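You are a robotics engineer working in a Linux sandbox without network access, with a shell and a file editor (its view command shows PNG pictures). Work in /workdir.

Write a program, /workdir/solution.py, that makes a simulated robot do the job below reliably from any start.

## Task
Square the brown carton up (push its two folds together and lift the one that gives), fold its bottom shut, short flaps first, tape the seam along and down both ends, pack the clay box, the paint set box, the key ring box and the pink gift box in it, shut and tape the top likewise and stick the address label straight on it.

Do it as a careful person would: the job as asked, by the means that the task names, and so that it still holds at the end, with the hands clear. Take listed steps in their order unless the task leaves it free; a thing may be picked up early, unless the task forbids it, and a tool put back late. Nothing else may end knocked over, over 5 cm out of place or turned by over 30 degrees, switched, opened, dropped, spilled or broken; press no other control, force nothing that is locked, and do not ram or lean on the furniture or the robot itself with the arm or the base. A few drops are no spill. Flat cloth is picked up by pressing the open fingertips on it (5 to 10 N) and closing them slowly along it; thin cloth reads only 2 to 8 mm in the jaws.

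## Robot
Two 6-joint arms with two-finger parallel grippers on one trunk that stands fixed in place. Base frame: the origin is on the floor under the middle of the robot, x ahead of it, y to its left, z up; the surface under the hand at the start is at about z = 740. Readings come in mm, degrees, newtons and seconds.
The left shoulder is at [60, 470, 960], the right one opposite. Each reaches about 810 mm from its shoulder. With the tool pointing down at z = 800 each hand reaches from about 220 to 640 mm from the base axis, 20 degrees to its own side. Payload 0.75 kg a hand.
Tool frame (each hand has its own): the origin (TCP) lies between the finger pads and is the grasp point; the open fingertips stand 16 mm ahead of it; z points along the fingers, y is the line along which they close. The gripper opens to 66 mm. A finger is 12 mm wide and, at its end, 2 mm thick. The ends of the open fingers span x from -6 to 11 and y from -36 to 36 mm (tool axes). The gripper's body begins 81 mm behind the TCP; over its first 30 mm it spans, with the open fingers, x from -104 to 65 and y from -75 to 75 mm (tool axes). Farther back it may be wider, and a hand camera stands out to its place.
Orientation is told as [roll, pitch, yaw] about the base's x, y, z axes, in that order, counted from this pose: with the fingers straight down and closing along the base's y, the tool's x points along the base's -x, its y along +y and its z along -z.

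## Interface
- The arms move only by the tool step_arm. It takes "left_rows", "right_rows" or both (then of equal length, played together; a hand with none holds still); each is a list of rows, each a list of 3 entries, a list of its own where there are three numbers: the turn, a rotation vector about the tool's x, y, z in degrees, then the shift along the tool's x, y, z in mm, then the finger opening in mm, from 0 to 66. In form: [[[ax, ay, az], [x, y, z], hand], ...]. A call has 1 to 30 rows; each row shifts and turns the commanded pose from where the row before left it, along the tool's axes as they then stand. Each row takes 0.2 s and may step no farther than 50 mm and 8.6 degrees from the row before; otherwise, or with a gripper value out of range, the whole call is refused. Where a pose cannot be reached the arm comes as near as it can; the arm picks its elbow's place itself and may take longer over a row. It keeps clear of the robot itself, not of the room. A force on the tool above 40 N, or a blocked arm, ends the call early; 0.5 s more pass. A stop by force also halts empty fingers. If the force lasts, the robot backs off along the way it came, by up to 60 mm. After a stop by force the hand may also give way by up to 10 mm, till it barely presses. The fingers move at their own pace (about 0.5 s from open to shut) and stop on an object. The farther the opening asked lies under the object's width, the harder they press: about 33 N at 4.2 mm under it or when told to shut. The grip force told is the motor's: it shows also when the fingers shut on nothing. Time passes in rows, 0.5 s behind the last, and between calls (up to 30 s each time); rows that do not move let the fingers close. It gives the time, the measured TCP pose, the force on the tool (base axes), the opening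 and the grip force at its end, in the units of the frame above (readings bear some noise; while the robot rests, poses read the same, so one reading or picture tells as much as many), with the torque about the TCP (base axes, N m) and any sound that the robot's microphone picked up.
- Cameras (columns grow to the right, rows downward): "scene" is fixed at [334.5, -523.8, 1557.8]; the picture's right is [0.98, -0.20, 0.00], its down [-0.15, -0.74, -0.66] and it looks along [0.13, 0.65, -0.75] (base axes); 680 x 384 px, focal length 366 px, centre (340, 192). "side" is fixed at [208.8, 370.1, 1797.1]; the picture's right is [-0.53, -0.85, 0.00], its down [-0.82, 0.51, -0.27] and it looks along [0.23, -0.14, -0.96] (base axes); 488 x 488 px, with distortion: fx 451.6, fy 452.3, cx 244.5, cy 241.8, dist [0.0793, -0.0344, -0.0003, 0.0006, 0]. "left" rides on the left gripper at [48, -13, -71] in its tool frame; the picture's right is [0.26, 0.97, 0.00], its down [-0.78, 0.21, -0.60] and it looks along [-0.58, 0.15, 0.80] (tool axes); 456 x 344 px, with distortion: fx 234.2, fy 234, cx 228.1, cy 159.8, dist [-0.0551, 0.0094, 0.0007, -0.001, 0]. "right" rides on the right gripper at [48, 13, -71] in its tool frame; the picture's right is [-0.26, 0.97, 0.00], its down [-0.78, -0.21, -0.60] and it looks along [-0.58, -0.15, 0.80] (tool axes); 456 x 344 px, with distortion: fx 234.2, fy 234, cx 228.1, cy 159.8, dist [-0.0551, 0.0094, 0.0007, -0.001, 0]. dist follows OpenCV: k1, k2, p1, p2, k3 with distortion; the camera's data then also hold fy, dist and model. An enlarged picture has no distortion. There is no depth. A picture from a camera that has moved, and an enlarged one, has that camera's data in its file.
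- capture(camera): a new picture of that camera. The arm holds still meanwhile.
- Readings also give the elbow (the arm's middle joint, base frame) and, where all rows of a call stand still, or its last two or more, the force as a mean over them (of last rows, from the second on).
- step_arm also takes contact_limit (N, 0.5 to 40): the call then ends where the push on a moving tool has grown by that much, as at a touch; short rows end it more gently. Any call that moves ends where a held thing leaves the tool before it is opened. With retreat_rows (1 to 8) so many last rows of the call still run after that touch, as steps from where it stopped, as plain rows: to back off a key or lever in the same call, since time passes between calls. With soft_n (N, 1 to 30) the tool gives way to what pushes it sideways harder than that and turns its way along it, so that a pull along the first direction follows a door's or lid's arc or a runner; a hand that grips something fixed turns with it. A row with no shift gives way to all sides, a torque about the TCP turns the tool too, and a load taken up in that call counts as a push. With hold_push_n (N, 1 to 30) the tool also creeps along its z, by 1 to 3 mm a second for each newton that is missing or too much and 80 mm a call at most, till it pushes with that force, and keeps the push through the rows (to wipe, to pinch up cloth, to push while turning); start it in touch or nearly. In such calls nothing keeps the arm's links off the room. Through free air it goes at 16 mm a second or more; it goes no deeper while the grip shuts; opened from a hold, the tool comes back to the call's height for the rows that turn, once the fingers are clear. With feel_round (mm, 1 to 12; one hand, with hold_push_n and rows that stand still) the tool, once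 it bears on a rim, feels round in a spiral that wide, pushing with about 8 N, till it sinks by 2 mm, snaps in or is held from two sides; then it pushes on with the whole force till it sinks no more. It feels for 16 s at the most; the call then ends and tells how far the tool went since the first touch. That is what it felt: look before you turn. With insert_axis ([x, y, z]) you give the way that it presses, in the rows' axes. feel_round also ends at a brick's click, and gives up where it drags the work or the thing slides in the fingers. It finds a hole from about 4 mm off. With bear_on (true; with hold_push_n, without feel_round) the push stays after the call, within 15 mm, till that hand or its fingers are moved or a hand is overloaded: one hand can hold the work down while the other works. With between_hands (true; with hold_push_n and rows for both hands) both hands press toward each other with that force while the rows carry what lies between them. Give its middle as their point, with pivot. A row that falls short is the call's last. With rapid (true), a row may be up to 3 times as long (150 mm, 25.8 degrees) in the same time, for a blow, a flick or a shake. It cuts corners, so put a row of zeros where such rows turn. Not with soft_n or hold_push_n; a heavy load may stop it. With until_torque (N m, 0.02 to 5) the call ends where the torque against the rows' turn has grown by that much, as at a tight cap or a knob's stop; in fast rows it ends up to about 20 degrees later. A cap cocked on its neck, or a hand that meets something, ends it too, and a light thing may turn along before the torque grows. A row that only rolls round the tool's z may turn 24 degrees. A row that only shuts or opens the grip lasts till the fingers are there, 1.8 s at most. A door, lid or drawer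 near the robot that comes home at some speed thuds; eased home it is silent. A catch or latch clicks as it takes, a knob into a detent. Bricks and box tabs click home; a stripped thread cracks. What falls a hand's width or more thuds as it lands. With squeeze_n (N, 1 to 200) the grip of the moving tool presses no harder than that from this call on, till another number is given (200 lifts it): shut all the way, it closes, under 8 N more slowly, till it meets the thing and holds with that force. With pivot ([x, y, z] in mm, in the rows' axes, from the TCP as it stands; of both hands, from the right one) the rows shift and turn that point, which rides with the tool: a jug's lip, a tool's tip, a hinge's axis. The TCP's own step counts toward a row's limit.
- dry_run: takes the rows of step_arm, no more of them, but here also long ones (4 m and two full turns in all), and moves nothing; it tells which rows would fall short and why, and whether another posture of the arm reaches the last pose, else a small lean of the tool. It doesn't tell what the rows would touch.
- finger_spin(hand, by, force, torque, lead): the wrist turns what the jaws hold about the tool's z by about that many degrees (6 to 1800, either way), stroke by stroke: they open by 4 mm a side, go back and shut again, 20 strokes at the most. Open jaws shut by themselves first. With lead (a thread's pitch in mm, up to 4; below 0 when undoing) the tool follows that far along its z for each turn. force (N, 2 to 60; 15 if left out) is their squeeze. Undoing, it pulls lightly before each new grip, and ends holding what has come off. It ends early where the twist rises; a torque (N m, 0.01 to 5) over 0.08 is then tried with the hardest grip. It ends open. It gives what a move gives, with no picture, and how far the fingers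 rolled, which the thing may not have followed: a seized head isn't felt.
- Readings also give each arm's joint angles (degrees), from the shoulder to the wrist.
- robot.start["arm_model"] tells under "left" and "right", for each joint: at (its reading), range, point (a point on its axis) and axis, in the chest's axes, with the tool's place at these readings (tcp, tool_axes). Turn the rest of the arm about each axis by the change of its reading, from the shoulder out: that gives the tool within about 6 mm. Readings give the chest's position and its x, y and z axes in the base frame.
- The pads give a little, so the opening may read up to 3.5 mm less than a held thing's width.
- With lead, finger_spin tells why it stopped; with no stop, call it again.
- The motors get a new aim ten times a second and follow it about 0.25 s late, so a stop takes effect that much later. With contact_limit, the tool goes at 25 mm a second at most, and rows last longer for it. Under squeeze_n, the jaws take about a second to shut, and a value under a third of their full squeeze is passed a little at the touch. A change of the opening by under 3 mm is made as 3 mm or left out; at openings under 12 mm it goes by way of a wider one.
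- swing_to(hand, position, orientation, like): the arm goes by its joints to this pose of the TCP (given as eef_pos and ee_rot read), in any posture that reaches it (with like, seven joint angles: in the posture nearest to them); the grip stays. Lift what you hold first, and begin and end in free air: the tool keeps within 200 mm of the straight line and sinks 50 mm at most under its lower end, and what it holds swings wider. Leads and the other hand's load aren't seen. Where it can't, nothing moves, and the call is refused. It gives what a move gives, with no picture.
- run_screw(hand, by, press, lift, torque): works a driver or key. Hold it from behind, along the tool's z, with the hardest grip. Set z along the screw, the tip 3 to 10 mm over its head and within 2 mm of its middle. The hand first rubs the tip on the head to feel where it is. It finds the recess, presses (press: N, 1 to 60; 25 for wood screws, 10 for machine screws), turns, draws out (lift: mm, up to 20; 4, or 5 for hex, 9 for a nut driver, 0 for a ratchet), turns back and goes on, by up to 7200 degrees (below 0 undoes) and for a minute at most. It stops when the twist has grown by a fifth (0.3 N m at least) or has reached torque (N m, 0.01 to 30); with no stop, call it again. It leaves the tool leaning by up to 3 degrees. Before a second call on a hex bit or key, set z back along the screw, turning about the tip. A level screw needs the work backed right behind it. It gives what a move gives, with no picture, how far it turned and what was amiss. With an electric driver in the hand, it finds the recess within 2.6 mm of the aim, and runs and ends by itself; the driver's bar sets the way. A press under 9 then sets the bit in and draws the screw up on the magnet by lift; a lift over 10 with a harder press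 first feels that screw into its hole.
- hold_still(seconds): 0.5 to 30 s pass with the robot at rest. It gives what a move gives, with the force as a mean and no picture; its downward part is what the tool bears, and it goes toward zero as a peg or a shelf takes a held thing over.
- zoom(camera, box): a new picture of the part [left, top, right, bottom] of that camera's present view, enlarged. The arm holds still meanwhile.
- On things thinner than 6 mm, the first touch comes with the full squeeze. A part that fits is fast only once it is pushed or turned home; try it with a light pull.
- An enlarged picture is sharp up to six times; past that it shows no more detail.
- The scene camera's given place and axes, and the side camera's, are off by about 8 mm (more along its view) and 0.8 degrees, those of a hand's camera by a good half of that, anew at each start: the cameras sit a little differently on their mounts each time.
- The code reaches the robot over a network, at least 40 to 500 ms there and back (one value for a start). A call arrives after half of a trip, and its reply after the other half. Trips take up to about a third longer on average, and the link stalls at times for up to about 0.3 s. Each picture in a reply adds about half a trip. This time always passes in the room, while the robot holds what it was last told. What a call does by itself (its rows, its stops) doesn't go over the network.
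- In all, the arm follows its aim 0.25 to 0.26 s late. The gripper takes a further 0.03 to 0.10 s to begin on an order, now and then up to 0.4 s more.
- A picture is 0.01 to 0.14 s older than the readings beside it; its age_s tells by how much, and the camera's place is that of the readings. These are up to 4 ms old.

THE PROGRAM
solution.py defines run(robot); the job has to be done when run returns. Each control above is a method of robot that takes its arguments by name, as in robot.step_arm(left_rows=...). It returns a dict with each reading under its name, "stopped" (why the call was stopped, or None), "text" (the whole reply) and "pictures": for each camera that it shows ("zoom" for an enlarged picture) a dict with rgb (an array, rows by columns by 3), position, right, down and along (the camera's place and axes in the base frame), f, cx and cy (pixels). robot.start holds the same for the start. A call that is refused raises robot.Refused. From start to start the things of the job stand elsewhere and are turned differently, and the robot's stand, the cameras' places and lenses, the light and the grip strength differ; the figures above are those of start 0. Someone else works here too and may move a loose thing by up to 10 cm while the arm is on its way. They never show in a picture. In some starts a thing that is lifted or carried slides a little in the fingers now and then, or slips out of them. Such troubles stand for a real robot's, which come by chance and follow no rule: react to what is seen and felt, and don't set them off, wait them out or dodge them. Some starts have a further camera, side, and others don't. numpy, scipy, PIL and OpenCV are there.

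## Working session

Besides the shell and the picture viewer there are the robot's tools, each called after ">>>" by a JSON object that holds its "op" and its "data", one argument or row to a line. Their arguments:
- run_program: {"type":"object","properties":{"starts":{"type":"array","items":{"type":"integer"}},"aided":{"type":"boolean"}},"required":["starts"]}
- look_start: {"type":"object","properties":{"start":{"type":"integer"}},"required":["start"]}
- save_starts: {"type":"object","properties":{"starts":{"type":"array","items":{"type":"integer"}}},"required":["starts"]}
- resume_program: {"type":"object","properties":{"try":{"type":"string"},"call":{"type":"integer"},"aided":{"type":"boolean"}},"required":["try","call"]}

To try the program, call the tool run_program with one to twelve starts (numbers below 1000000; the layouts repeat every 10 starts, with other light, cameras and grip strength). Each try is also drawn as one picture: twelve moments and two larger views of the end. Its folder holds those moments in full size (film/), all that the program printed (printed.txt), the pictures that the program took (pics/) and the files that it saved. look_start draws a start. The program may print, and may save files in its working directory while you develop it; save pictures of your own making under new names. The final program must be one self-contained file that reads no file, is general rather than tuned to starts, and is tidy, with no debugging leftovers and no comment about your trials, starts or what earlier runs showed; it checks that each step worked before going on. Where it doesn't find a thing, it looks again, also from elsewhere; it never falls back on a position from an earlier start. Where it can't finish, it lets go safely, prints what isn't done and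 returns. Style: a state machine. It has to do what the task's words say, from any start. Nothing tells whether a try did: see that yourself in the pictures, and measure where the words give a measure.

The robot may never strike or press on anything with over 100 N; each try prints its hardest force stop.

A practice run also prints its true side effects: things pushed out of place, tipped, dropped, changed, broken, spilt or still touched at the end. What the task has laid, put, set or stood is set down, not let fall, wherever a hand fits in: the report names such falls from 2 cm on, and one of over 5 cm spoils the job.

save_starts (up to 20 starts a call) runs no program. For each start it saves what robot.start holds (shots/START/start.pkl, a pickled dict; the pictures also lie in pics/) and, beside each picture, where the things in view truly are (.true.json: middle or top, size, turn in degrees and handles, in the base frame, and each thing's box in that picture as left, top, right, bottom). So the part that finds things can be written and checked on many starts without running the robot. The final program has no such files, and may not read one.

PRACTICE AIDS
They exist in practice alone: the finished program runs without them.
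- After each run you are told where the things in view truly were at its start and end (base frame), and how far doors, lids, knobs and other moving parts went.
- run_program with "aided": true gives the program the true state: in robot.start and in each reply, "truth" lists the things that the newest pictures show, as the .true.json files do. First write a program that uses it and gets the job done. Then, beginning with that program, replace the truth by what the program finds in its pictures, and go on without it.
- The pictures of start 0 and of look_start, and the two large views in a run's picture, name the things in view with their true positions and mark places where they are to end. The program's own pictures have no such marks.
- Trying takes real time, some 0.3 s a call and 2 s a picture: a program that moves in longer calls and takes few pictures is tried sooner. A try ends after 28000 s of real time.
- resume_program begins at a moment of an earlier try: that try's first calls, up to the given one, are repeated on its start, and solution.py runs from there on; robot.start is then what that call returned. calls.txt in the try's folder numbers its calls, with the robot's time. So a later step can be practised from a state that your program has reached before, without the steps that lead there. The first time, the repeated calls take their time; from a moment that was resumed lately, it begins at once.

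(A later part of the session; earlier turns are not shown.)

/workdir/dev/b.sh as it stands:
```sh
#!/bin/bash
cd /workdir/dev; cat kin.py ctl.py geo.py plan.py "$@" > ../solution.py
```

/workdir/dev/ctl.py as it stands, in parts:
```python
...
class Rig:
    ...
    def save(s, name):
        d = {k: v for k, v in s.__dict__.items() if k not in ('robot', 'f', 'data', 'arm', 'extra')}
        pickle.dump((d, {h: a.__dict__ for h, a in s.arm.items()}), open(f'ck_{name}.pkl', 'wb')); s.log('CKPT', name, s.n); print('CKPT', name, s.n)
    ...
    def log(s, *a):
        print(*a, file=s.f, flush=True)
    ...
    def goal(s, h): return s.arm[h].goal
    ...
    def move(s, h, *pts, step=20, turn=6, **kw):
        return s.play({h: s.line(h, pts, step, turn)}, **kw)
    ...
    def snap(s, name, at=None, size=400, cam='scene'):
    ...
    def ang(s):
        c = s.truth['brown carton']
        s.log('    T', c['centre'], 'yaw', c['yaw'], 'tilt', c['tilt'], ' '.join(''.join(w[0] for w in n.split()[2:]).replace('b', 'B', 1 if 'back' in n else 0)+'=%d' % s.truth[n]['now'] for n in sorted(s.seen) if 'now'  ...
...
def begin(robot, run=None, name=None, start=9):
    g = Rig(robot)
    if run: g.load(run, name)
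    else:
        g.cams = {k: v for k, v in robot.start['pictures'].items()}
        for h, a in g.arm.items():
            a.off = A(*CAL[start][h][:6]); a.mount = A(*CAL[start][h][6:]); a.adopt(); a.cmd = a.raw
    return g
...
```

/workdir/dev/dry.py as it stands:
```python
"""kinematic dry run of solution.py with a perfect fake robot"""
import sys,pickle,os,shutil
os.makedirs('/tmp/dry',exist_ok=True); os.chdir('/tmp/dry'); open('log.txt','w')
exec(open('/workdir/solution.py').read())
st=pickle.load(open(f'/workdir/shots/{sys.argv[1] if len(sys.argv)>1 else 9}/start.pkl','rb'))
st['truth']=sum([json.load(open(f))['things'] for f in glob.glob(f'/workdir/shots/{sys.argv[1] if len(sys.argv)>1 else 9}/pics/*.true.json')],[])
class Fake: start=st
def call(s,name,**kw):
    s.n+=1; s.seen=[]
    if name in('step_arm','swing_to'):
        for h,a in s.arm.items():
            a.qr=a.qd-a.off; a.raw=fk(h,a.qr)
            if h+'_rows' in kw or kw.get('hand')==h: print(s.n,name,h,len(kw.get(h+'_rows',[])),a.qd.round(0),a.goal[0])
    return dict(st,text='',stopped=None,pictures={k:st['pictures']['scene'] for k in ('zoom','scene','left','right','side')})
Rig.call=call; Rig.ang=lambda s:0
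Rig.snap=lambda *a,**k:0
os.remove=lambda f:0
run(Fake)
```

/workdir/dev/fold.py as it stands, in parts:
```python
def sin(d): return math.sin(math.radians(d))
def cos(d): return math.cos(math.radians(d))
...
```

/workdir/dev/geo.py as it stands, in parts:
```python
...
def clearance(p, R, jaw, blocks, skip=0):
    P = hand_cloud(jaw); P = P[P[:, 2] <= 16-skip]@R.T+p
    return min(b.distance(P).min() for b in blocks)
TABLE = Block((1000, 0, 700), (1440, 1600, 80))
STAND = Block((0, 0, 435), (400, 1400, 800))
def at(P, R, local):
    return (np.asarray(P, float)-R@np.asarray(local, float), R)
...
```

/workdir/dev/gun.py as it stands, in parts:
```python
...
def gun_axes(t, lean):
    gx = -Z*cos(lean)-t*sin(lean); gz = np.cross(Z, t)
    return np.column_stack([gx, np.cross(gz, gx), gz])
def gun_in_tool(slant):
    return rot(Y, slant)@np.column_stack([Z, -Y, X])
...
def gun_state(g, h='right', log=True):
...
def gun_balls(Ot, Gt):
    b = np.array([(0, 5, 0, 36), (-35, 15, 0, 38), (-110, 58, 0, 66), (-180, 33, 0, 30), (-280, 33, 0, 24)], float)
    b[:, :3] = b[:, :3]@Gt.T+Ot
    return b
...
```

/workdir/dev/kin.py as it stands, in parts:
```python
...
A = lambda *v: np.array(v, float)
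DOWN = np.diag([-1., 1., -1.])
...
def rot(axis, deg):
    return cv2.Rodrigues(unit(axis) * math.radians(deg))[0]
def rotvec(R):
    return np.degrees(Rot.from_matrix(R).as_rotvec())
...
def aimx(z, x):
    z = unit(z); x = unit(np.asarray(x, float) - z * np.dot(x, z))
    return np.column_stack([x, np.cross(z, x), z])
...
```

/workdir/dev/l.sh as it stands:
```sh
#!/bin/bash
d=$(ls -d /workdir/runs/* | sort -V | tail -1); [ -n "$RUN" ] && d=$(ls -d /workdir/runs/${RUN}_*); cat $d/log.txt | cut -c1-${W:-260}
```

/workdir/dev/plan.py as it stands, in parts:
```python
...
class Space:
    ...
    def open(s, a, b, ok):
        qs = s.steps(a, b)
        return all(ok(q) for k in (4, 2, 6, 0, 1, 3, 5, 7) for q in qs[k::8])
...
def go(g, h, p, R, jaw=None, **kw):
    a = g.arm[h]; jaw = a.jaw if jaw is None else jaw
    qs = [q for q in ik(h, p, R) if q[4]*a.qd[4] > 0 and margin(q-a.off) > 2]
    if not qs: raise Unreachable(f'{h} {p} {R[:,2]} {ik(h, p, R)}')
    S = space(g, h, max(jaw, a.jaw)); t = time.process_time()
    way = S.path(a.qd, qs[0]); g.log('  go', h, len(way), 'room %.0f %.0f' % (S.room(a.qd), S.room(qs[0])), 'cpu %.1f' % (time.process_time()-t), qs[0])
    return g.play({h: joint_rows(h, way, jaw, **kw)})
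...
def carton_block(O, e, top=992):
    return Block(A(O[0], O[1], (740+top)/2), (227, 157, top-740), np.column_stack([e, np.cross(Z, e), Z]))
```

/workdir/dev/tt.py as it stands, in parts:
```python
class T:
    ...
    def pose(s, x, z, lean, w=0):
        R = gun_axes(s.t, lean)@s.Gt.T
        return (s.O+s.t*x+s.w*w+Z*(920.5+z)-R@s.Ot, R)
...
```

>>> {"op": "resume_program", "data": {
  "try": "runs/082_start9",
  "call": 430,
  "aided": true
}}

```text
start 9: the program ran to its end; ended at 789 s after 73 calls; force stops 0; side effects: ca gun is still touched; key ring box was let fall 5 cm into its place; picture: runs/083_start9/film.png
truly, at the start (base frame, mm): brown carton middle [430.0, 100.0, 742.0], turned -90.0 degrees; clay box middle [344.0, 476.0, 765.0], turned 67.0 degrees; brown carton inside top [385.0, 100.0, 818.0], turned -90.0 degrees; paint set box middle [415.0, 441.0, 763.0], turned 60.0 degrees; key ring box middle [487.0, 406.0, 761.0], turned 70.0 degrees; pink gift box middle [559.0, 371.0, 767.0], turned 57.0 degrees; address label middle [469.0, -250.0, 815.0], turned -90.0 degrees; brown carton back bottom flap middle [341.0, -50.0, 751.0], turned to 0.0 degrees (shut 90.0, open 0.0); brown carton back wall middle [430.0, -50.0, 751.0], turned to 178.0 degrees (shut 90.0, open 0.0); brown carton front bottom flap middle [341.0, 100.0, 742.0], turned to 0.0 degrees (shut 90.0, open 0.0); brown carton left bottom flap middle [345.0, 135.0, 748.0], turned to 0.0 degrees (shut 90.0, open 0.0); order ware board middle [449.0, 419.0, 744.0], turned 64.0 degrees; brown carton left wall middle [430.0, 135.0, 748.0], turned to 2.0 degrees (shut 90.0, open 0.0); door lever middle [89.0, 671.0, 1021.0], turned to -0.0 degrees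 (shut 0.0, open 40.0); brown carton back top flap middle [519.0, -50.0, 751.0], turned to 0.0 degrees (shut 90.0, open 0.0); brown carton front top flap middle [519.0, 100.0, 742.0], turned to 0.0 degrees (shut 90.0, open 0.0)
truly, at the end (base frame, mm): brown carton middle [324.0, -41.0, 792.0], turned 139.0 degrees; clay box middle [391.0, 46.0, 763.0], turned -40.0 degrees; brown carton inside top [374.0, 17.0, 748.0], turned 139.0 degrees; paint set box middle [379.0, 484.0, 763.0], turned 66.0 degrees; key ring box middle [357.0, -2.0, 756.0], turned 140.0 degrees; pink gift box middle [391.0, 48.0, 797.0], turned -41.0 degrees; address label middle [469.0, -250.0, 815.0], turned -90.0 degrees; red tape gun middle [231.0, 141.0, 1010.0], turned -37.0 degrees; brown carton right top flap middle [316.0, 69.0, 832.0], turned to 100.2 degrees (shut 90.0, open 0.0); brown carton right wall middle [286.0, 92.0, 792.0], turned to 87.5 degrees (shut 90.0, open 0.0); order ware board middle [449.0, 419.0, 744.0], turned 64.0 degrees; brown carton back top flap middle [400.0, 58.0, 868.0], turned to 49.1 degrees (shut 90.0, open 0.0); brown carton front top flap middle [338.0, -25.0, 875.0], turned to 34.2 degrees (shut 90.0, open 0.0); brown carton back wall middle [419.0, 80.0, 792.0], turned to 92.5 degrees (shut 90.0, open 0.0); brown carton right bottom flap middle [316.0, 68.0, 745.0], turned to 89.7 degrees (shut 90.0, open 0.0); brown carton left top flap middle [427.0, -30.0, 833.0], turned to 100.0 degrees (shut 90.0, open 0.0)
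truly, parts that move: brown carton back bottom flap turns from 90 (shut) to 0 (open) degrees: 0 at the start, 0 to 90 on the way, 90 at the end; brown carton back wall turns from 90 (shut) to 0 (open) degrees: 178 at the start, 92.5 to 178 on the way, 92.5 at the end; brown carton front bottom flap turns from 90 (shut) to 0 (open) degrees: 0 at the start, 0 to 90 on the way, 90 at the end; brown carton left bottom flap turns from 90 (shut) to 0 (open) degrees: 0 at the start, 0 to 89.7 on the way, 89.7 at the end; brown carton left wall turns from 90 (shut) to 0 (open) degrees: 2 at the start, 2 to 87.5 on the way, 87.5 at the end; door lever turns from 0 (shut) to 40 (open) degrees: -0 at the start, -0 to -0 on the way, -0 at the end; brown carton back top flap turns from 90 (shut) to 0 (open) degrees: 0 at the start, 0 to 90.8 on the way, 49.1 at the end; brown carton front top flap turns from 90 (shut) to 0 (open) degrees: 0 at the start, 0 to 90.6 on the way, 34.2 at the end
CKPT hold 477
CKPT cut 503
```

```bash
cd /workdir/dev; W=200 ./l.sh | grep -v 'NOTE.*heard'; grep heard $(ls -d ../runs/083*)/log.txt | awk '{printf "%s%s ",$2,$4}'; python3 mos.py 3 480 's*wall.jpg' 's*hold.jpg' 's*done.jpg' s001_h s005_h s020_h
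```

```text
432 1 off roller s -139.1 w -3.1 z -30.2 lean -55.1 rigid s -140.5 z -31.8 gun [ 0.  -1.1 -0.5] 21.9 12 
435 2 f 4 roller s -125.1 w -1.9 z -36.5 lean -54.9 rigid s -126.5 z -37.1 gun [ 0.  -0.6 -0.2] 21.9 22 
437 3 f 7 roller s -125.4 w -0.7 z -39.9 lean -53.6 rigid s -126.2 z -36.8 gun [-0.  -0.4  0.8] 21.9 20 
439 4 f 9 roller s -125.4 w -1.8 z -45.3 lean -51.8 rigid s -123.1 z -38.1 gun [-0.  -0.6  2.4] 22.2 21  rip
stops s
441 5 f 11 roller s -124.8 w -2.6 z -50.6 lean -50.1 rigid s -120.2 z -37.6 gun [-0.  -0.9  4. ] 22.6 17 
443 6 z -22 roller s -124.3 w -3.8 z -49.8 lean -48.4 rigid s -117.5 z -33.9 gun [-0.1 -1.2  5. ] 23.0 22 
445 7 z -14 roller s -124.3 w -2.9 z -44.4 lean -47.7 rigid s -116.2 z -27.3 gun [-0.  -0.9  5.4] 23.2 20 
447 8 z -6 roller s -125.0 w -4.2 z -38.1 lean -47.0 rigid s -116.4 z -19.3 gun [-0.1 -1.3  6. ] 23.2 21 
449 9 z 2 roller s -125.0 w -3.9 z -33.1 lean -47.0 rigid s -116.2 z -14.6 gun [-0.1 -1.2  6.2] 23.2 17 
451 10 z 10 roller s -124.1 w -2.3 z -21.3 lean -47.4 rigid s -116.4 z -3.3 gun [-0.  -0.9  5.7] 23.2 21 
455 12 over roller s -110.0 w 21.8 z 23.3 lean -4.6 rigid s -110.4 z 27.2 gun [0.  7.  0.4] 21.9 16 
462 13 half roller s -109.2 w 26.2 z 10.0 lean 20.0 rigid s -62.8 z 11.6 gun [ 1.1  9.4 13.4] 25.3 14 
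471 14 end roller s 81.0 w 16.7 z 12.2 lean 41.1 rigid s 106.7 z 3.9 gun [0.5 7.3 7.7] 23.2 11 
473 15 end roller s 86.1 w 16.9 z 15.6 lean 56.4 rigid s 105.8 z 3.1 gun [0.4 7.5 6.8] 22.8 10 
  go left 3 room 23 18 cpu 0.0 [ 35.2  48.6  55.5  43.5  66.7 -85.4]
    T [324.0, -41.0, 792.0] yaw 140.0 tilt 90 Btf=90 Bw=92 fbf=90 ftf=44 ltf=100 lw=87 rbf=89 rtf=99 rw=87
CKPT hold 477
480 17 off roller s 135.1 w 21.2 z 14.9 lean 74.0 rigid s 139.2 z 21.6 gun [0.  6.9 0.6] 21.9 14 
483 18 f 4 roller s 105.9 w 14.1 z 16.6 lean 76.6 rigid s 112.9 z 16.8 gun [0.1 4.2 1.6] 21.9 18 
485 19 f 7 roller s 100.4 w 13.7 z 14.3 lean 76.0 rigid s 106.8 z 16.8 gun [0.  4.2 1. ] 21.9 12 
487 20 f 9 roller s 94.9 w 13.1 z 15.1 lean 75.9 rigid s 101.0 z 17.1 gun [0.  4.1 1.1] 21.9 9 
489 21 f 11 roller s 88.4 w 13.6 z 14.2 lean 76.0 rigid s 95.3 z 16.6 gun [0.  4.1 1. ] 21.9 17 
491 22 z -2 roller s 87.0 w 11.7 z 14.9 lean 77.2 rigid s 93.8 z 15.8 gun [0.  2.9 1.3] 21.9 6 
493 23 z -10 roller s 84.8 w 8.9 z 15.1 lean 79.0 rigid s 92.5 z 11.0 gun [0.  1.6 2. ] 21.9 3 
495 24 z -18 roller s 86.3 w -2.1 z 13.1 lean 80.2 rigid s 92.5 z 4.2 gun [-0.  -2.   2.3] 22.2 3 
497 25 z -26 roller s 85.0 w -7.4 z 14.3 lean 83.3 rigid s 92.0 z -2.4 gun [-0.1 -4.2  3.7] 22.4 6 
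  go left 2 room 46 118 cpu 0.0 [22.4  2.5 98.5 -0.  79.  22.4]
503 27 free roller s 198.1 w -0.8 z 30.8 lean 45.9 rigid s 196.3 z 39.6 gun [-0.   2.4 -2. ] 21.9 10 
CKPT cut 503
438rip 452rip 469snap /workdir/runs/083_start9 6 (842, 1440, 3)
```

View /workdir/pics/m.png

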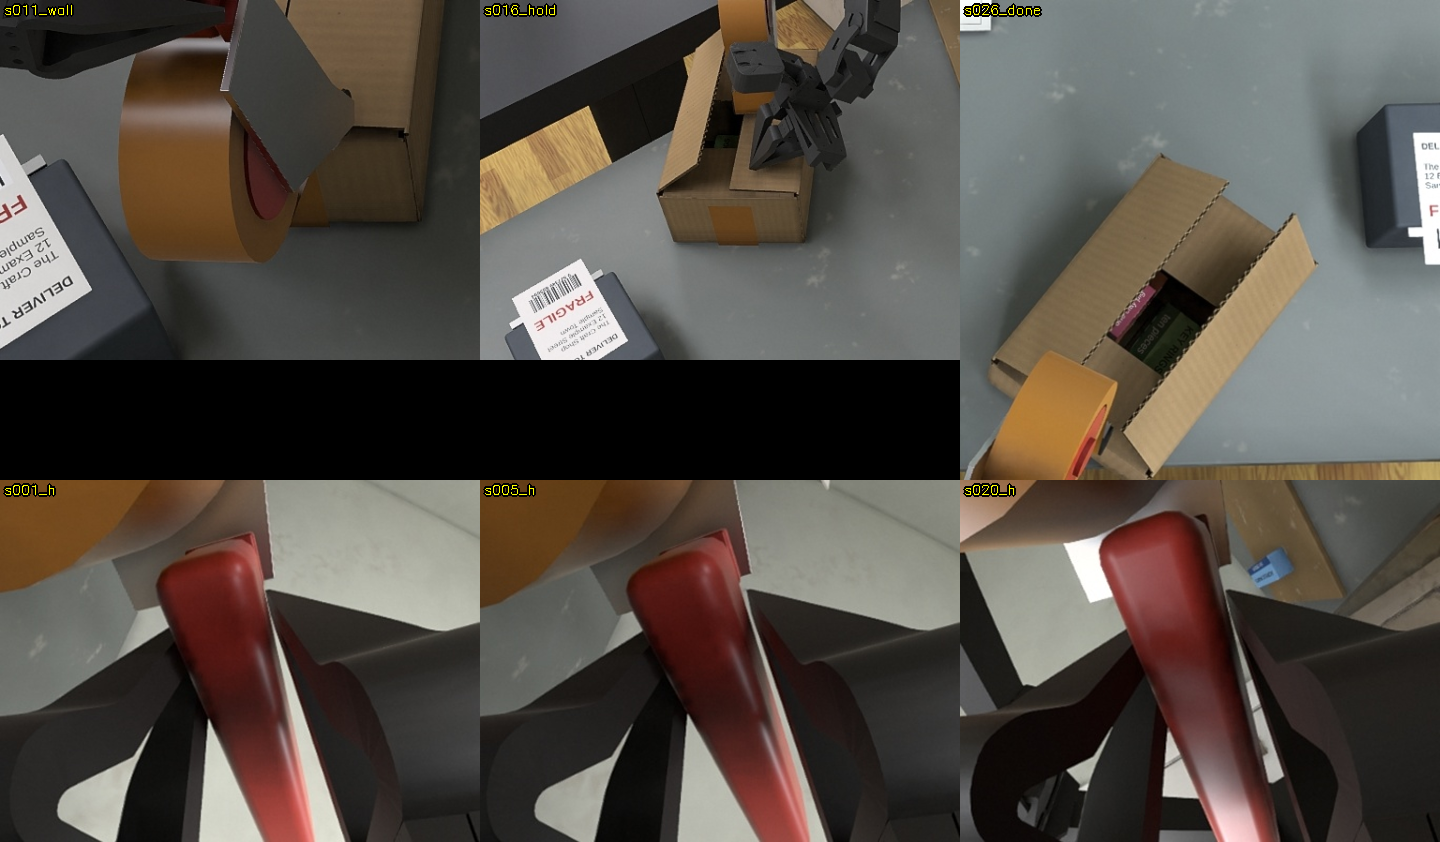

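```bash
cd /workdir/dev
cat > t70.py <<'E'
def run(robot):
    g = begin(robot, '082', 'ready'); a = g.arm['right']
    O, t = A(435, -28, 0), rot(Z, 140)@X; w = np.cross(t, Z); top = 844.6
    Gt = gun_in_tool(81); Ot = NIP-Gt@A(-192.3, 33.5, -14); a.point = Ot; a.held = gun_balls(Ot, Gt)
    def P(s, z, lean, f=(0, 0, 0), yaw=0, roll=0):
        R = rot(t, roll*np.sign((rot(t, 12)@-w)[2]))@rot(Z, yaw)@gun_axes(t, lean)@Gt.T
        return at(O+t*s+Z*(top+z), R, Ot)+(0, f)
    mv = lambda *x, **kw: g.move('right', *x, **dict(dict(step=6, turn=2.5), **kw))
    def where(n):
        g.snap('h', cam='right'); f = g.f; g.f = open(os.devnull, 'w'); o, G = gun_state(g); g.f = f; p, R = g.pose('right'); c = p+R@o-O; gx = (R@G)[:, 0]; d = p+R@Ot-O
        g.log(g.n, g.k, n, 'roller s %.1f w %.1f z %.1f lean %.1f' % (c@t, c@w, c[2]-top, math.degrees(math.atan2(-gx@t, -gx[2]))), 'rigid s %.1f z %.1f' % (d@t, d[2]-top), 'gun', rotvec(Gt.T@G), g.r['right_opening'], round(np.linalg.norm(a.force)))
        return o, G
    def wall(sg, zs, L, roll):
        Q = lambda s, z, f: P(sg*s, z, L, -sg*t*f, 3*sg, roll)
        mv(Q(140, zs[0], 0), step=8); where('off'); mv(Q(127, zs[0], 0), step=2)
        for f in (5, 8, 10.5): mv(Q(125, zs[0], f)); where(f'f {f}')
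        for z in zs[1:]: mv(Q(125, z, 10.5), step=3); where(f'z {z}')
        mv(*[Q(125, z-(10.5-f), f) for f in np.arange(10, -.1, -.7)]); where('eased')
    wall(-1, (-30, -15, 0, 14), -56, 0)
    mv(P(-135, 10, -52), P(-135, 30, -25), P(-100, 32, -5)); Ot, Gt = where('over')
    mv(P(-97, 22, 0), P(-97, 13, 0, -Z*10), step=3); where('down')
    for s in range(-82, -15, 16): mv(P(s, 13, 0, -Z*10))
    where('half')
    pL, RL = g.goal('left'); g.move('left', (pL, RL, 66, Z*0), (pL+Z*40,), (pL+Z*60+w*170,))
    for s in range(-2, 111, 16): mv(P(s, 13, s*.25, -Z*10))
    where('end')
    mv(*[P(105, 13, 28+(10-f)*2, -Z*f) for f in np.arange(9.5, 4, -.7)]); where('end')
    u = rot(Z, 74)@X; R2 = aimx(-Z*cos(42)-u*sin(42), u); p2 = at(O+Z*top-t*5+w*15, R2, (0, 0, 16))[0]
    g.extra = [carton_block(O, t, top+2)]; g.go('left', p2+Z*35+w*40, R2, 0); g.move('left', (p2+Z*8,)); g.move('left', (p2+Z*2, R2, 0, -Z*24), step=5); g.snap('hold', O+Z*830, 400); g.ang()
    g.save('hold')
    mv(P(104, 30, 45), P(138, 30, 62, Z*0, 3, 8)); Ot, Gt = where('over')
    wall(1, (6, -6, -16, -26), 74, 18)
    mv(P(140, -4, 66, Z*0, 4, 14)); mv(P(190, 45, 50, Z*0, 6, 5), step=8)
    pL, RL = g.goal('left'); g.move('left', (pL, RL, 0, Z*0), (pL+Z*50,)); g.go('left', A(400, 330, 1000), DOWN)
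    g.snap('done', O+Z*830, 400, 'side'); where('free'); g.save('cut')
E
./b.sh fold.py gun.py tt.py t70.py; DRY=1 python3 dry.py 9 2>&1 | tail -1
```

```text
CKPT cut 474
```

>>> {"op": "resume_program", "data": {
  "try": "runs/082_start9",
  "call": 430,
  "aided": true
}}

```text
start 9: the program ran to its end; ended at 796 s after 69 calls; force stops 1, the hardest at 40 N; side effects: ca gun is still touched; key ring box was let fall 5 cm into its place; picture: runs/084_start9/film.png
truly, at the start (base frame, mm): brown carton middle [430.0, 100.0, 742.0], turned -90.0 degrees; clay box middle [344.0, 476.0, 765.0], turned 67.0 degrees; brown carton inside top [385.0, 100.0, 818.0], turned -90.0 degrees; paint set box middle [415.0, 441.0, 763.0], turned 60.0 degrees; key ring box middle [487.0, 406.0, 761.0], turned 70.0 degrees; pink gift box middle [559.0, 371.0, 767.0], turned 57.0 degrees; address label middle [469.0, -250.0, 815.0], turned -90.0 degrees; brown carton back bottom flap middle [341.0, -50.0, 751.0], turned to 0.0 degrees (shut 90.0, open 0.0); brown carton back wall middle [430.0, -50.0, 751.0], turned to 178.0 degrees (shut 90.0, open 0.0); brown carton front bottom flap middle [341.0, 100.0, 742.0], turned to 0.0 degrees (shut 90.0, open 0.0); brown carton left bottom flap middle [345.0, 135.0, 748.0], turned to 0.0 degrees (shut 90.0, open 0.0); order ware board middle [449.0, 419.0, 744.0], turned 64.0 degrees; brown carton left wall middle [430.0, 135.0, 748.0], turned to 2.0 degrees (shut 90.0, open 0.0); door lever middle [89.0, 671.0, 1021.0], turned to -0.0 degrees (shut 0.0, open 40.0); brown carton back top flap middle [519.0, -50.0, 751.0], turned to 0.0 degrees (shut 90.0, open 0.0); brown carton front top flap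 middle [519.0, 100.0, 742.0], turned to 0.0 degrees (shut 90.0, open 0.0)
truly, at the end (base frame, mm): brown carton middle [386.0, -90.0, 792.0], turned 140.0 degrees; paint set box middle [379.0, 484.0, 763.0], turned 66.0 degrees; address label middle [469.0, -250.0, 815.0], turned -90.0 degrees; red tape gun middle [236.0, 156.0, 995.0], turned -24.0 degrees; order ware board middle [449.0, 419.0, 744.0], turned 64.0 degrees; brown carton right wall middle [347.0, 43.0, 792.0], turned to 87.5 degrees (shut 90.0, open 0.0); brown carton right top flap middle [377.0, 20.0, 832.0], turned to 100.0 degrees (shut 90.0, open 0.0); brown carton back top flap middle [455.0, 3.0, 843.0], turned to 90.5 degrees (shut 90.0, open 0.0); brown carton front top flap middle [411.0, -61.0, 843.0], turned to 90.2 degrees (shut 90.0, open 0.0); brown carton back wall middle [480.0, 32.0, 792.0], turned to 92.5 degrees (shut 90.0, open 0.0); carton leaflet middle [755.0, 350.0, 873.0], turned -90.0 degrees; brown carton left top flap middle [489.0, -77.0, 833.0], turned to 100.0 degrees (shut 90.0, open 0.0)
truly, parts that move: brown carton back bottom flap turns from 90 (shut) to 0 (open) degrees: 0 at the start, 0 to 0 on the way, 0 at the end; brown carton back wall turns from 90 (shut) to 0 (open) degrees: 178 at the start, 92.5 to 178 on the way, 92.5 at the end; brown carton front bottom flap turns from 90 (shut) to 0 (open) degrees: 0 at the start, 0 to 0 on the way, 0 at the end; brown carton left bottom flap turns from 90 (shut) to 0 (open) degrees: 0 at the start, 0 to 0 on the way, 0 at the end; brown carton left wall turns from 90 (shut) to 0 (open) degrees: 2 at the start, 2 to 87.5 on the way, 87.5 at the end; door lever turns from 0 (shut) to 40 (open) degrees: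 -0 at the start, -0 to -0 on the way, -0 at the end; brown carton back top flap turns from 90 (shut) to 0 (open) degrees: 0 at the start, 0 to 90.6 on the way, 90.5 at the end; brown carton front top flap turns from 90 (shut) to 0 (open) degrees: 0 at the start, 0 to 90.6 on the way, 90.2 at the end
CKPT hold 474
CKPT cut 499
```

```bash
cd /workdir/dev; W=200 ./l.sh | grep -v 'NOTE.*heard'; grep heard $(ls -d ../runs/084*)/log.txt | awk '{printf "%s%s ",$2,$4}'; python3 mos.py 3 480 's*hold.jpg' 's*done.jpg'
```

```text
432 1 off roller s -139.7 w 0.7 z -31.3 lean -54.6 rigid s -140.9 z -30.8 gun [-0.  -0.4  0.1] 21.9 12
435 2 f 5 roller s -125.2 w -3.0 z -37.3 lean -54.6 rigid s -126.3 z -36.6 gun [ 0.  -0.8 -0. ] 21.9 22
437 3 f 8 roller s -124.4 w -2.1 z -40.1 lean -53.9 rigid s -125.0 z -37.3 gun [-0.  -0.5  0.6] 21.9 22
439 4 f 10.5 roller s -124.5 w -2.9 z -49.0 lean -51.1 rigid s -121.1 z -38.8 gun [-0.  -0.6  3.2] 22.4 16
441 5 z -15 roller s -125.0 w -3.8 z -46.4 lean -47.7 rigid s -117.8 z -28.4 gun [-0.1 -1.1  5.4] 23.0 21
443 6 z 0 roller s -124.4 w -1.8 z -31.6 lean -47.7 rigid s -116.7 z -14.3 gun [-0.  -0.4  5.5] 23.0 21
445 7 z 14 roller s -124.7 w -3.2 z -18.3 lean -47.4 rigid s -116.0 z -0.8 gun [-0.  -0.8  5.8] 23.2 20
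447 8 eased roller s -130.4 w -1.1 z -17.2 lean -48.6 rigid s -122.3 z 3.4 gun [-0.  -0.6  6.1] 23.2 5
450 9 over roller s -100.0 w 21.2 z 26.3 lean -4.6 rigid s -99.4 z 29.2 gun [0.  6.5 0.5] 21.9 16
452 10 down roller s -92.4 w -0.6 z 10.1 lean -1.4 rigid s -94.0 z 10.4 gun [-0.  -0.1 -0.2] 21.9 5
458 11 half roller s -17.8 w -3.1 z 11.1 lean -1.3 rigid s -21.6 z 10.9 gun [ 0.   0.  -0.8] 21.9 11
468 12 end roller s 105.2 w -7.3 z 10.8 lean 28.1 rigid s 102.1 z 11.6 gun [-0.  -1.  -0.6] 21.9 11
470 13 end roller s 104.7 w -6.3 z 12.1 lean 38.4 rigid s 104.0 z 11.9 gun [-0.  -0.4  0.3] 21.9 11
  go left 3 room 21 14 cpu 0.0 [ 35.2  48.6  55.5  43.5  66.7 -85.4]
    T [386.0, -90.0, 792.0] yaw 140.0 tilt 90 Btf=90 Bw=92 ftf=90 ltf=100 lw=87 rtf=100 rw=87
CKPT hold 474
476 15 over roller s 145.6 w -2.3 z 25.5 lean 58.9 rigid s 141.7 z 29.4 gun [-0.   1.1 -1.1] 21.9 15
478 16 off roller s 146.0 w 26.1 z -7.0 lean 67.8 rigid s 141.2 z 5.1 gun [-0.2  9.3 -1.7] 22.0 17
481 17 f 5 roller s 132.9 w 39.9 z -22.8 lean 65.7 rigid s 125.6 z -3.9 gun [-0.4 14.  -2.4] 22.2 23
483 18 f 8 roller s 133.2 w 37.0 z -24.0 lean 65.1 rigid s 124.7 z -4.2 gun [-0.5 13.5 -3. ] 22.2 21
485 19 f 10.5 roller s 133.2 w 32.2 z -30.4 lean 62.8 rigid s 121.9 z -3.1 gun [-0.8 12.7 -5.6] 23.0 25
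487 20 z -6 roller s 131.3 w 31.8 z -33.7 lean 62.7 rigid s 120.5 z -8.3 gun [-0.7 12.1 -5.4] 23.2 6
489 21 z -16 roller s 131.8 w 31.0 z -45.7 lean 62.1 rigid s 120.5 z -18.4 gun [-0.8 12.3 -5.8] 23.2 5
491 22 z -26 roller s 130.5 w 25.3 z -62.7 lean 61.0 rigid s 116.2 z -29.9 gun [-0.9 11.6 -7.8] 23.2 7
493 23 eased roller s 139.4 w 25.4 z -71.6 lean 61.5 rigid s 124.5 z -38.8 gun [-0.9 11.6 -7.8] 23.2 10
  STOPPED 494 stopped in row 6 (right hand): the force on the tool passed its limit at 40 N (the readings are from after the stop); the commanded pose is now the measured one
  go left 2 room 46 121 cpu 0.0 [22.4  2.5 98.5 -0.  79.  22.4]
499 25 free roller s 215.4 w 30.0 z 11.7 lean 41.1 rigid s 192.7 z 30.7 gun [-0.8 11.6 -7.1] 23.2 11
CKPT cut 499
438rip 451snap, 454rip 455rip 456rip 457rip 460rip 461rip 463rip 464rip 465rip 467rip 495snap /workdir/runs/084_start9 2 (480, 1440, 3)
```

View /workdir/pics/m.png

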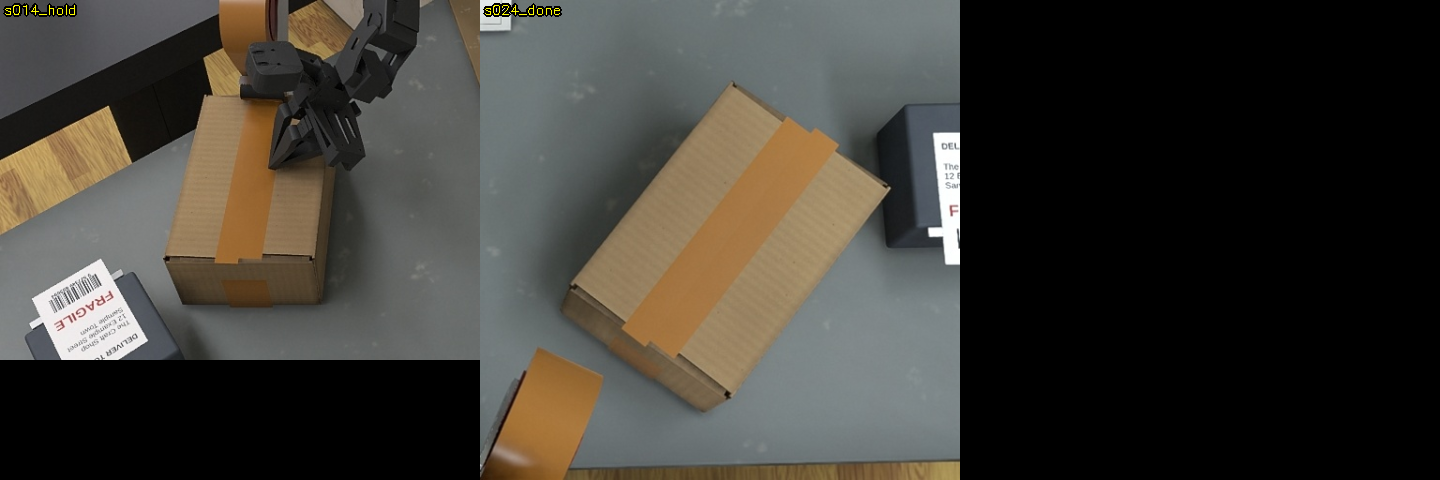

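```bash
cd /workdir/dev
cat > t71.py <<'E'
def run(robot):
    g = begin(robot, '082', 'ready'); a = g.arm['right']
    O, t = A(435, -28, 0), rot(Z, 140)@X; w = np.cross(t, Z); top = 844.6
    Gt = gun_in_tool(81); Ot = NIP-Gt@A(-192.3, 33.5, -14); a.point = Ot; a.held = gun_balls(Ot, Gt)
    def P(s, z, lean, f=(0, 0, 0), yaw=0, roll=0, dw=0):
        R = rot(t, roll*np.sign((rot(t, 12)@-w)[2]))@rot(Z, yaw)@gun_axes(t, lean)@Gt.T
        return at(O+t*s+w*dw+Z*(top+z), R, Ot)+(0, f)
    mv = lambda *x, **kw: g.move('right', *x, **dict(dict(step=6, turn=2.5), **kw))
    D = []
    def where(n):
        nonlocal Ot, Gt
        r = g.snap('h', cam='right'); f = g.f; g.f = open(os.devnull, 'w'); o, G = gun_state(g); g.f = f; p, R = g.pose('right'); c = p+R@o-O; gx = (R@G)[:, 0]
        sl = math.degrees(math.atan2(-G[2, 2], G[0, 2])); Ot, Gt = o, gun_in_tool(sl); D.append((g.k, o, G))
        g.log(g.n, g.k, n, 'roller s %.1f w %.1f z %.1f lean %.1f' % (c@t, c@w, c[2]-top, math.degrees(math.atan2(-gx@t, -gx[2]))), 'slant %.1f give %.1f' % (sl, rotvec(Gt.T@G)[2]), g.r['right_opening'], round(np.linalg.norm(a.force)), 'room %.0f' % clearance(p, R, 22, [STAND, TABLE]), a.q)
        return c[2]-top
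    heard = lambda: 'heard' in g.r['text'] and 'rip' in g.r['text'].split('heard')[-1]
    def wall(sg, cells, roll):
        Q = lambda s, z, L, f: P(sg*s, z, L, -sg*t*f, 3*sg, roll); dz = 6; f = 6
        mv(Q(140, cells[0][0]+dz, cells[0][1], 0), step=8); where('off'); mv(Q(127, cells[0][0]+dz, cells[0][1], 0), step=2)
        for z, L in cells:
            for i in range(8):
                mv(Q(125, z+dz, L, f), step=3, turn=1.5); hd = heard(); e = where(f'z {z} f {f} dz {dz:.0f} {"RIP" if hd else ""}')-z; dz -= .5*e
                if hd and abs(e) < 9: f -= 1; break
                if abs(e) < 9: f = min(f+1.5, 14)
        mv(Q(125, z+dz, L, 2), Q(135, z+dz, L, 0), step=3)
    wall(-1, ((-44, -58), (-29, -66), (-13, -72)), -2)
    mv(P(-138, 10, -55, Z*0, 0, -6), P(-135, 30, -25, Z*0, 0, -10), P(-110, 34, 0, Z*0, 0, -10)); where('over'); g.snap('wall', O-t*110+Z*800, 200)
    mv(P(-97, 22, 0), P(-97, 13, 0, -Z*10), step=3); where('down')
    for s in range(-82, -15, 16): mv(P(s, 13, 0, -Z*10))
    where('half')
    pL, RL = g.goal('left'); g.move('left', (pL, RL, 66, Z*0), (pL+Z*40,), (pL+Z*60+w*170,))
    for s in range(-2, 111, 16): mv(P(s, 13, s*.25, -Z*10))
    mv(*[P(105, 13, 28+(10-f)*2, -Z*f) for f in np.arange(9.5, 4, -.7)]); where('end')
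    u = rot(Z, 74)@X; R2 = aimx(-Z*cos(42)-u*sin(42), u); p2 = at(O+Z*top-t*5+w*15, R2, (0, 0, 16))[0]
    g.extra = [carton_block(O, t, top+2)]; g.go('left', p2+Z*35+w*40, R2, 0); g.move('left', (p2+Z*8,)); g.move('left', (p2+Z*2, R2, 0, -Z*24), step=5); g.snap('hold', O+Z*830, 400); g.ang()
    g.save('hold')
    mv(P(104, 30, 45), P(140, 30, 64, Z*0, 3, 0)); where('over')
    wall(1, ((-13, 76), (-28, 72), (-43, 68)), 3)
    mv(P(142, 0, 62, Z*0, 4, 0)); mv(P(190, 45, 50, Z*0, 6, -5), step=8)
    pL, RL = g.goal('left'); g.move('left', (pL, RL, 0, Z*0), (pL+Z*50,)); g.go('left', A(400, 330, 1000), DOWN)
    g.snap('done', O+Z*830, 400, 'side'); where('free'); g.save('cut'); pickle.dump(D, open('D.pkl', 'wb'))
E
./b.sh fold.py gun.py tt.py t71.py; DRY=1 python3 dry.py 9 2>&1 | tail -1; grep -E 'z -(44|13|43|28) f' /tmp/dry/log.txt | cut -c1-170 | awk 'NR%6==1'
```

```text
CKPT cut 510
433 0 z -44 f 6 dz 6  roller s -125.0 w -0.0 z -38.0 lean -58.1 slant 86.0 give 0.0 21.9 13 room 65 [ 10.2  52.9  82.  -50.2 -57.2  91. ]
439 0 z -44 f 14 dz 0  roller s -125.0 w 0.0 z -43.9 lean -58.1 slant 86.0 give 0.0 21.9 13 room 59 [ 10.2  53.7  81.7 -50.  -57.5  90.6]
453 0 z -13 f 14 dz 0  roller s -125.0 w 0.0 z -13.0 lean -72.1 slant 86.0 give 0.0 21.9 13 room 39 [  9.   57.7  77.3 -51.1 -58.8 105.4]
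484 0 z -13 f 9.0 dz 2  roller s 125.0 w 0.0 z -11.5 lean 75.9 slant 86.0 give 0.0 21.9 13 room 4 [  88.7   47.1   83.2   55.   -50.8 -114.9]
490 0 z -28 f 14 dz 0  roller s 125.0 w -0.0 z -28.0 lean 71.9 slant 86.0 give 0.0 21.9 13 room 0 [  88.    47.    84.1   53.9  -50.7 -109.7]
496 0 z -28 f 14 dz 0  roller s 125.0 w 0.0 z -28.0 lean 71.9 slant 86.0 give 0.0 21.9 13 room 0 [  88.    47.    84.1   53.9  -50.7 -109.7]
502 0 z -43 f 14 dz 0  roller s 125.0 w -0.0 z -43.0 lean 67.9 slant 86.0 give 0.0 21.9 13 room -2 [  87.3   46.8   85.2   52.7  -50.5 -104.5]
```

>>> {"op": "resume_program", "data": {
  "try": "runs/082_start9",
  "call": 430,
  "aided": true
}}

```text
start 9: the program ran to its end; ended at 818 s after 95 calls; force stops 0; side effects: ca gun is still touched; key ring box was let fall 5 cm into its place; picture: runs/085_start9/film.png
truly, at the start (base frame, mm): brown carton middle [430.0, 100.0, 742.0], turned -90.0 degrees; clay box middle [344.0, 476.0, 765.0], turned 67.0 degrees; brown carton inside top [385.0, 100.0, 818.0], turned -90.0 degrees; paint set box middle [415.0, 441.0, 763.0], turned 60.0 degrees; key ring box middle [487.0, 406.0, 761.0], turned 70.0 degrees; pink gift box middle [559.0, 371.0, 767.0], turned 57.0 degrees; address label middle [469.0, -250.0, 815.0], turned -90.0 degrees; brown carton back bottom flap middle [341.0, -50.0, 751.0], turned to 0.0 degrees (shut 90.0, open 0.0); brown carton back wall middle [430.0, -50.0, 751.0], turned to 178.0 degrees (shut 90.0, open 0.0); brown carton front bottom flap middle [341.0, 100.0, 742.0], turned to 0.0 degrees (shut 90.0, open 0.0); brown carton left bottom flap middle [345.0, 135.0, 748.0], turned to 0.0 degrees (shut 90.0, open 0.0); order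 ware board middle [449.0, 419.0, 744.0], turned 64.0 degrees; brown carton left wall middle [430.0, 135.0, 748.0], turned to 2.0 degrees (shut 90.0, open 0.0); door lever middle [89.0, 671.0, 1021.0], turned to -0.0 degrees (shut 0.0, open 40.0); brown carton back top flap middle [519.0, -50.0, 751.0], turned to 0.0 degrees (shut 90.0, open 0.0); brown carton front top flap middle [519.0, 100.0, 742.0], turned to 0.0 degrees (shut 90.0, open 0.0)
truly, at the end (base frame, mm): brown carton middle [386.0, -90.0, 792.0], turned 140.0 degrees; paint set box middle [379.0, 484.0, 763.0], turned 66.0 degrees; address label middle [469.0, -250.0, 815.0], turned -90.0 degrees; red tape gun middle [245.0, 110.0, 1027.0], turned -27.0 degrees; order ware board middle [449.0, 419.0, 744.0], turned 64.0 degrees; brown carton right top flap middle [377.0, 20.0, 832.0], turned to 100.0 degrees (shut 90.0, open 0.0); brown carton right wall middle [347.0, 43.0, 792.0], turned to 87.5 degrees (shut 90.0, open 0.0); brown carton back top flap middle [455.0, 3.0, 843.0], turned to 90.6 degrees (shut 90.0, open 0.0); brown carton front top flap middle [411.0, -61.0, 843.0], turned to 90.4 degrees (shut 90.0, open 0.0); brown carton back wall middle [480.0, 32.0, 792.0], turned to 92.5 degrees (shut 90.0, open 0.0); carton leaflet middle [755.0, 350.0, 873.0], turned -90.0 degrees; brown carton left top flap middle [489.0, -78.0, 833.0], turned to 100.0 degrees (shut 90.0, open 0.0)
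truly, parts that move: brown carton back bottom flap turns from 90 (shut) to 0 (open) degrees: 0 at the start, 0 to 0 on the way, 0 at the end; brown carton back wall turns from 90 (shut) to 0 (open) degrees: 178 at the start, 92.5 to 178 on the way, 92.5 at the end; brown carton front bottom flap turns from 90 (shut) to 0 (open) degrees: 0 at the start, 0 to 0 on the way, 0 at the end; brown carton left bottom flap turns from 90 (shut) to 0 (open) degrees: 0 at the start, 0 to 89.7 on the way, 89.7 at the end; brown carton left wall turns from 90 (shut) to 0 (open) degrees: 2 at the start, 2 to 87.5 on the way, 87.5 at the end; door lever turns from 0 (shut) to 40 (open) degrees: -0 at the start, -0 to -0 on the way, -0 at the end; brown carton back top flap turns from 90 (shut) to 0 (open) degrees: 0 at the start, 0 to 90.6 on the way, 90.6 at the end; brown carton front top flap turns from 90 (shut) to 0 (open) degrees: 0 at the start, 0 to 90.6 on the way, 90.4 at the end
CKPT hold 495
CKPT cut 525
```

```bash
cd /workdir/dev; W=200 ./l.sh | grep -v 'NOTE.*heard'; grep heard $(ls -d ../runs/085*)/log.txt | awk '{printf "%s%s ",$2,$4}'; python3 mos.py 3 480 's*wall.jpg' 's*hold.jpg' 's*done.jpg'
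```

```text
432 1 off roller s -137.9 w -0.9 z -39.1 lean -57.0 slant 81.7 give -0.3 21.9 11 room 71 [  7.8  54.2  76.2 -61.1 -56.9  98.6]
435 2 z -44 f 6 dz 6  roller s -125.4 w -2.5 z -49.0 lean -56.3 slant 81.8 give 0.4 21.9 22 room 64 [  8.9  53.3  80.2 -57.8 -57.3  94.7]
437 3 z -44 f 7.5 dz 9  roller s -125.3 w -0.4 z -49.5 lean -54.5 slant 81.3 give 1.6 22.0 17 room 68 [  9.2  52.6  80.5 -57.9 -57.2  94.4]
439 4 z -44 f 9.0 dz 11  roller s -124.6 w -3.7 z -50.7 lean -52.5 slant 81.5 give 3.2 22.6 16 room 75 [  9.4  51.7  80.9 -59.  -57.   95. ]
441 5 z -44 f 10.5 dz 15  roller s -125.0 w -2.5 z -52.4 lean -49.0 slant 81.7 give 6.3 23.2 21 room 85 [  9.9  50.1  81.8 -59.1 -56.3  95.1]
443 6 z -44 f 12.0 dz 19  roller s -124.4 w -1.0 z -47.1 lean -46.1 slant 81.8 give 9.0 23.9 22 room 97 [ 10.5  48.1  83.2 -58.5 -55.8  95.1]
445 7 z -44 f 13.5 dz 20  roller s -124.4 w 0.1 z -44.0 lean -43.7 slant 81.5 give 11.1 24.5 22 room 107 [ 10.9  46.3  84.5 -58.4 -55.2  95.1]
447 8 z -44 f 14 dz 20  roller s -124.9 w -3.0 z -43.0 lean -42.0 slant 82.2 give 12.4 24.9 22 room 114 [ 11.1  45.3  85.  -58.6 -55.   95.1]
449 9 z -44 f 14 dz 20 RIP roller s -124.5 w 1.9 z -39.0 lean -41.9 slant 81.6 give 12.5 25.1 22 room 117 [ 11.4  44.8  85.4 -57.9 -54.5  94.9]
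451 10 z -29 f 13 dz 17  roller s -125.0 w 1.3 z -31.4 lean -46.5 slant 81.6 give 14.2 25.5 9 room 109 [ 10.2  47.3  82.  -59.6 -56.5 102.4]
453 11 z -29 f 14 dz 18  roller s -124.5 w 0.6 z -29.5 lean -46.8 slant 81.3 give 14.0 25.5 21 room 110 [ 10.2  46.8  82.7 -59.7 -56.1 102.6]
455 12 z -29 f 14 dz 19  roller s -124.9 w 0.5 z -30.4 lean -46.5 slant 81.4 give 14.3 25.5 11 room 111 [ 10.2  46.7  82.7 -59.7 -56.1 102.6]
457 13 z -29 f 14 dz 19  roller s -124.0 w -2.6 z -29.3 lean -46.5 slant 82.1 give 14.1 25.5 19 room 112 [ 10.2  46.6  82.7 -60.  -56.1 102.7]
459 14 z -29 f 14 dz 20  roller s -124.5 w 0.6 z -27.5 lean -46.8 slant 81.6 give 14.3 25.6 21 room 111 [ 10.2  46.6  82.9 -59.3 -56.1 102.7]
461 15 z -29 f 14 dz 19  roller s -124.5 w 0.1 z -26.5 lean -46.8 slant 81.7 give 14.2 25.6 8 room 113 [ 10.2  46.5  82.9 -59.4 -56.4 102.7]
463 16 z -29 f 14 dz 18  roller s -124.8 w -0.2 z -27.4 lean -46.5 slant 81.8 give 14.5 25.6 10 room 114 [ 10.2  46.5  82.8 -59.4 -56.5 102.7]
465 17 z -29 f 14 dz 17  roller s -124.1 w -0.7 z -27.4 lean -46.5 slant 81.7 give 14.6 25.6 19 room 113 [ 10.2  46.5  82.9 -59.4 -56.5 102.7]
467 18 z -13 f 14 dz 16 RIP roller s -124.8 w 1.0 z -18.1 lean -50.3 slant 82.0 give 15.5 25.8 9 room 109 [  9.6  48.1  80.5 -60.  -57.2 108.2]
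471 19 over roller s -54.3 w -8.2 z 29.8 lean -0.5 slant 83.6 give -0.3 21.9 14 room 224 [ 35.1  11.6 114.2 -23.7 -40.1  19.3]
474 21 down roller s -95.2 w -3.0 z 11.2 lean -1.3 slant 84.5 give -0.4 21.9 6 room 260 [ 30.7  18.4 101.2 -42.2 -29.1  37. ]
480 22 half roller s -19.5 w -0.3 z 11.1 lean -1.3 slant 84.4 give -0.4 21.9 10 room 233 [ 41.2  15.7 106.2 -18.8 -27.1  16.8]
491 23 end roller s 101.2 w -3.0 z 11.8 lean 39.2 slant 84.7 give 0.5 21.9 11 room 139 [ 78.2  26.   95.   54.7 -39.7 -83.3]
  go left 3 room 6 1 cpu 0.0 [ 35.2  48.6  55.5  43.5  66.7 -85.4]
    T [386.0, -90.0, 792.0] yaw 140.0 tilt 90 Btf=90 Bw=92 ftf=90 ltf=100 lw=87 rtf=100 rw=87
CKPT hold 495
497 25 over roller s 145.5 w 1.0 z 22.5 lean 61.4 slant 84.1 give -0.6 21.9 13 room 83 [  88.9   38.8   82.5   60.9  -48.4 -110.4]
499 26 off roller s 141.9 w 0.3 z -10.9 lean 73.1 slant 84.0 give -0.7 21.9 13 room 15 [  90.4   48.9   76.5   62.4  -50.8 -120.6]
502 27 z -13 f 6 dz 6  roller s 125.8 w -1.0 z -26.8 lean 70.8 slant 84.6 give -3.3 22.4 21 room 7 [  88.7   48.1   79.9   59.3  -50.8 -117.2]
504 28 z -13 f 6 dz 13  roller s 126.8 w -0.2 z -16.7 lean 68.8 slant 84.3 give -4.6 22.6 20 room 23 [  88.3   46.    80.5   60.   -49.9 -118. ]
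506 29 z -13 f 7.5 dz 15  roller s 126.3 w -0.3 z -15.4 lean 67.5 slant 84.2 give -5.7 23.0 21 room 28 [  88.1   45.    81.2   60.   -49.5 -118. ]
508 30 z -13 f 9.0 dz 16  roller s 125.8 w -1.0 z -15.6 lean 65.8 slant 84.4 give -7.1 23.4 19 room 33 [  87.8   44.3   81.5   60.2  -49.2 -118.1]
510 31 z -13 f 10.5 dz 17  roller s 127.0 w -2.4 z -16.4 lean 63.2 slant 84.9 give -9.5 23.9 21 room 39 [  87.4   43.4   82.    60.4  -48.8 -118.3]
512 32 z -13 f 12.0 dz 19 RIP roller s 126.7 w -1.0 z -16.6 lean 60.8 slant 84.5 give -11.9 24.5 22 room 47 [  86.8   42.    83.    59.8  -48.1 -118.3]
514 33 z -28 f 11.0 dz 21  roller s 126.9 w -0.8 z -19.3 lean 56.8 slant 85.1 give -12.2 24.7 21 room 56 [  85.8   40.4   84.2   59.   -47.2 -114.2]
516 34 z -28 f 12.5 dz 16 RIP roller s 126.7 w -0.6 z -27.2 lean 55.5 slant 84.7 give -12.8 24.9 13 room 51 [  85.4   40.3   85.2   58.   -46.9 -112.4]
518 35 z -43 f 11.5 dz 16 RIP roller s 125.8 w -2.1 z -38.8 lean 51.7 slant 85.5 give -13.2 25.1 17 room 50 [  84.2   39.8   86.5   56.5  -46.1 -107.5]
  go left 2 room 26 115 cpu 0.0 [22.4  2.5 98.5 -0.  79.  22.4]
525 37 free roller s 192.8 w 0.2 z 39.0 lean 35.9 slant 85.5 give -13.5 25.1 11 room 156 [ 86.4  27.3  90.4  53.4 -44.1 -94.9]
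CKPT cut 525
448rip 466rip 473rip 475rip 476rip 477rip 478rip 479rip 482rip 484rip 485rip 486rip 488rip 489rip 511rip 515rip 517rip 521snap /workdir/runs/085_start9 3 (480, 1440, 3)
```

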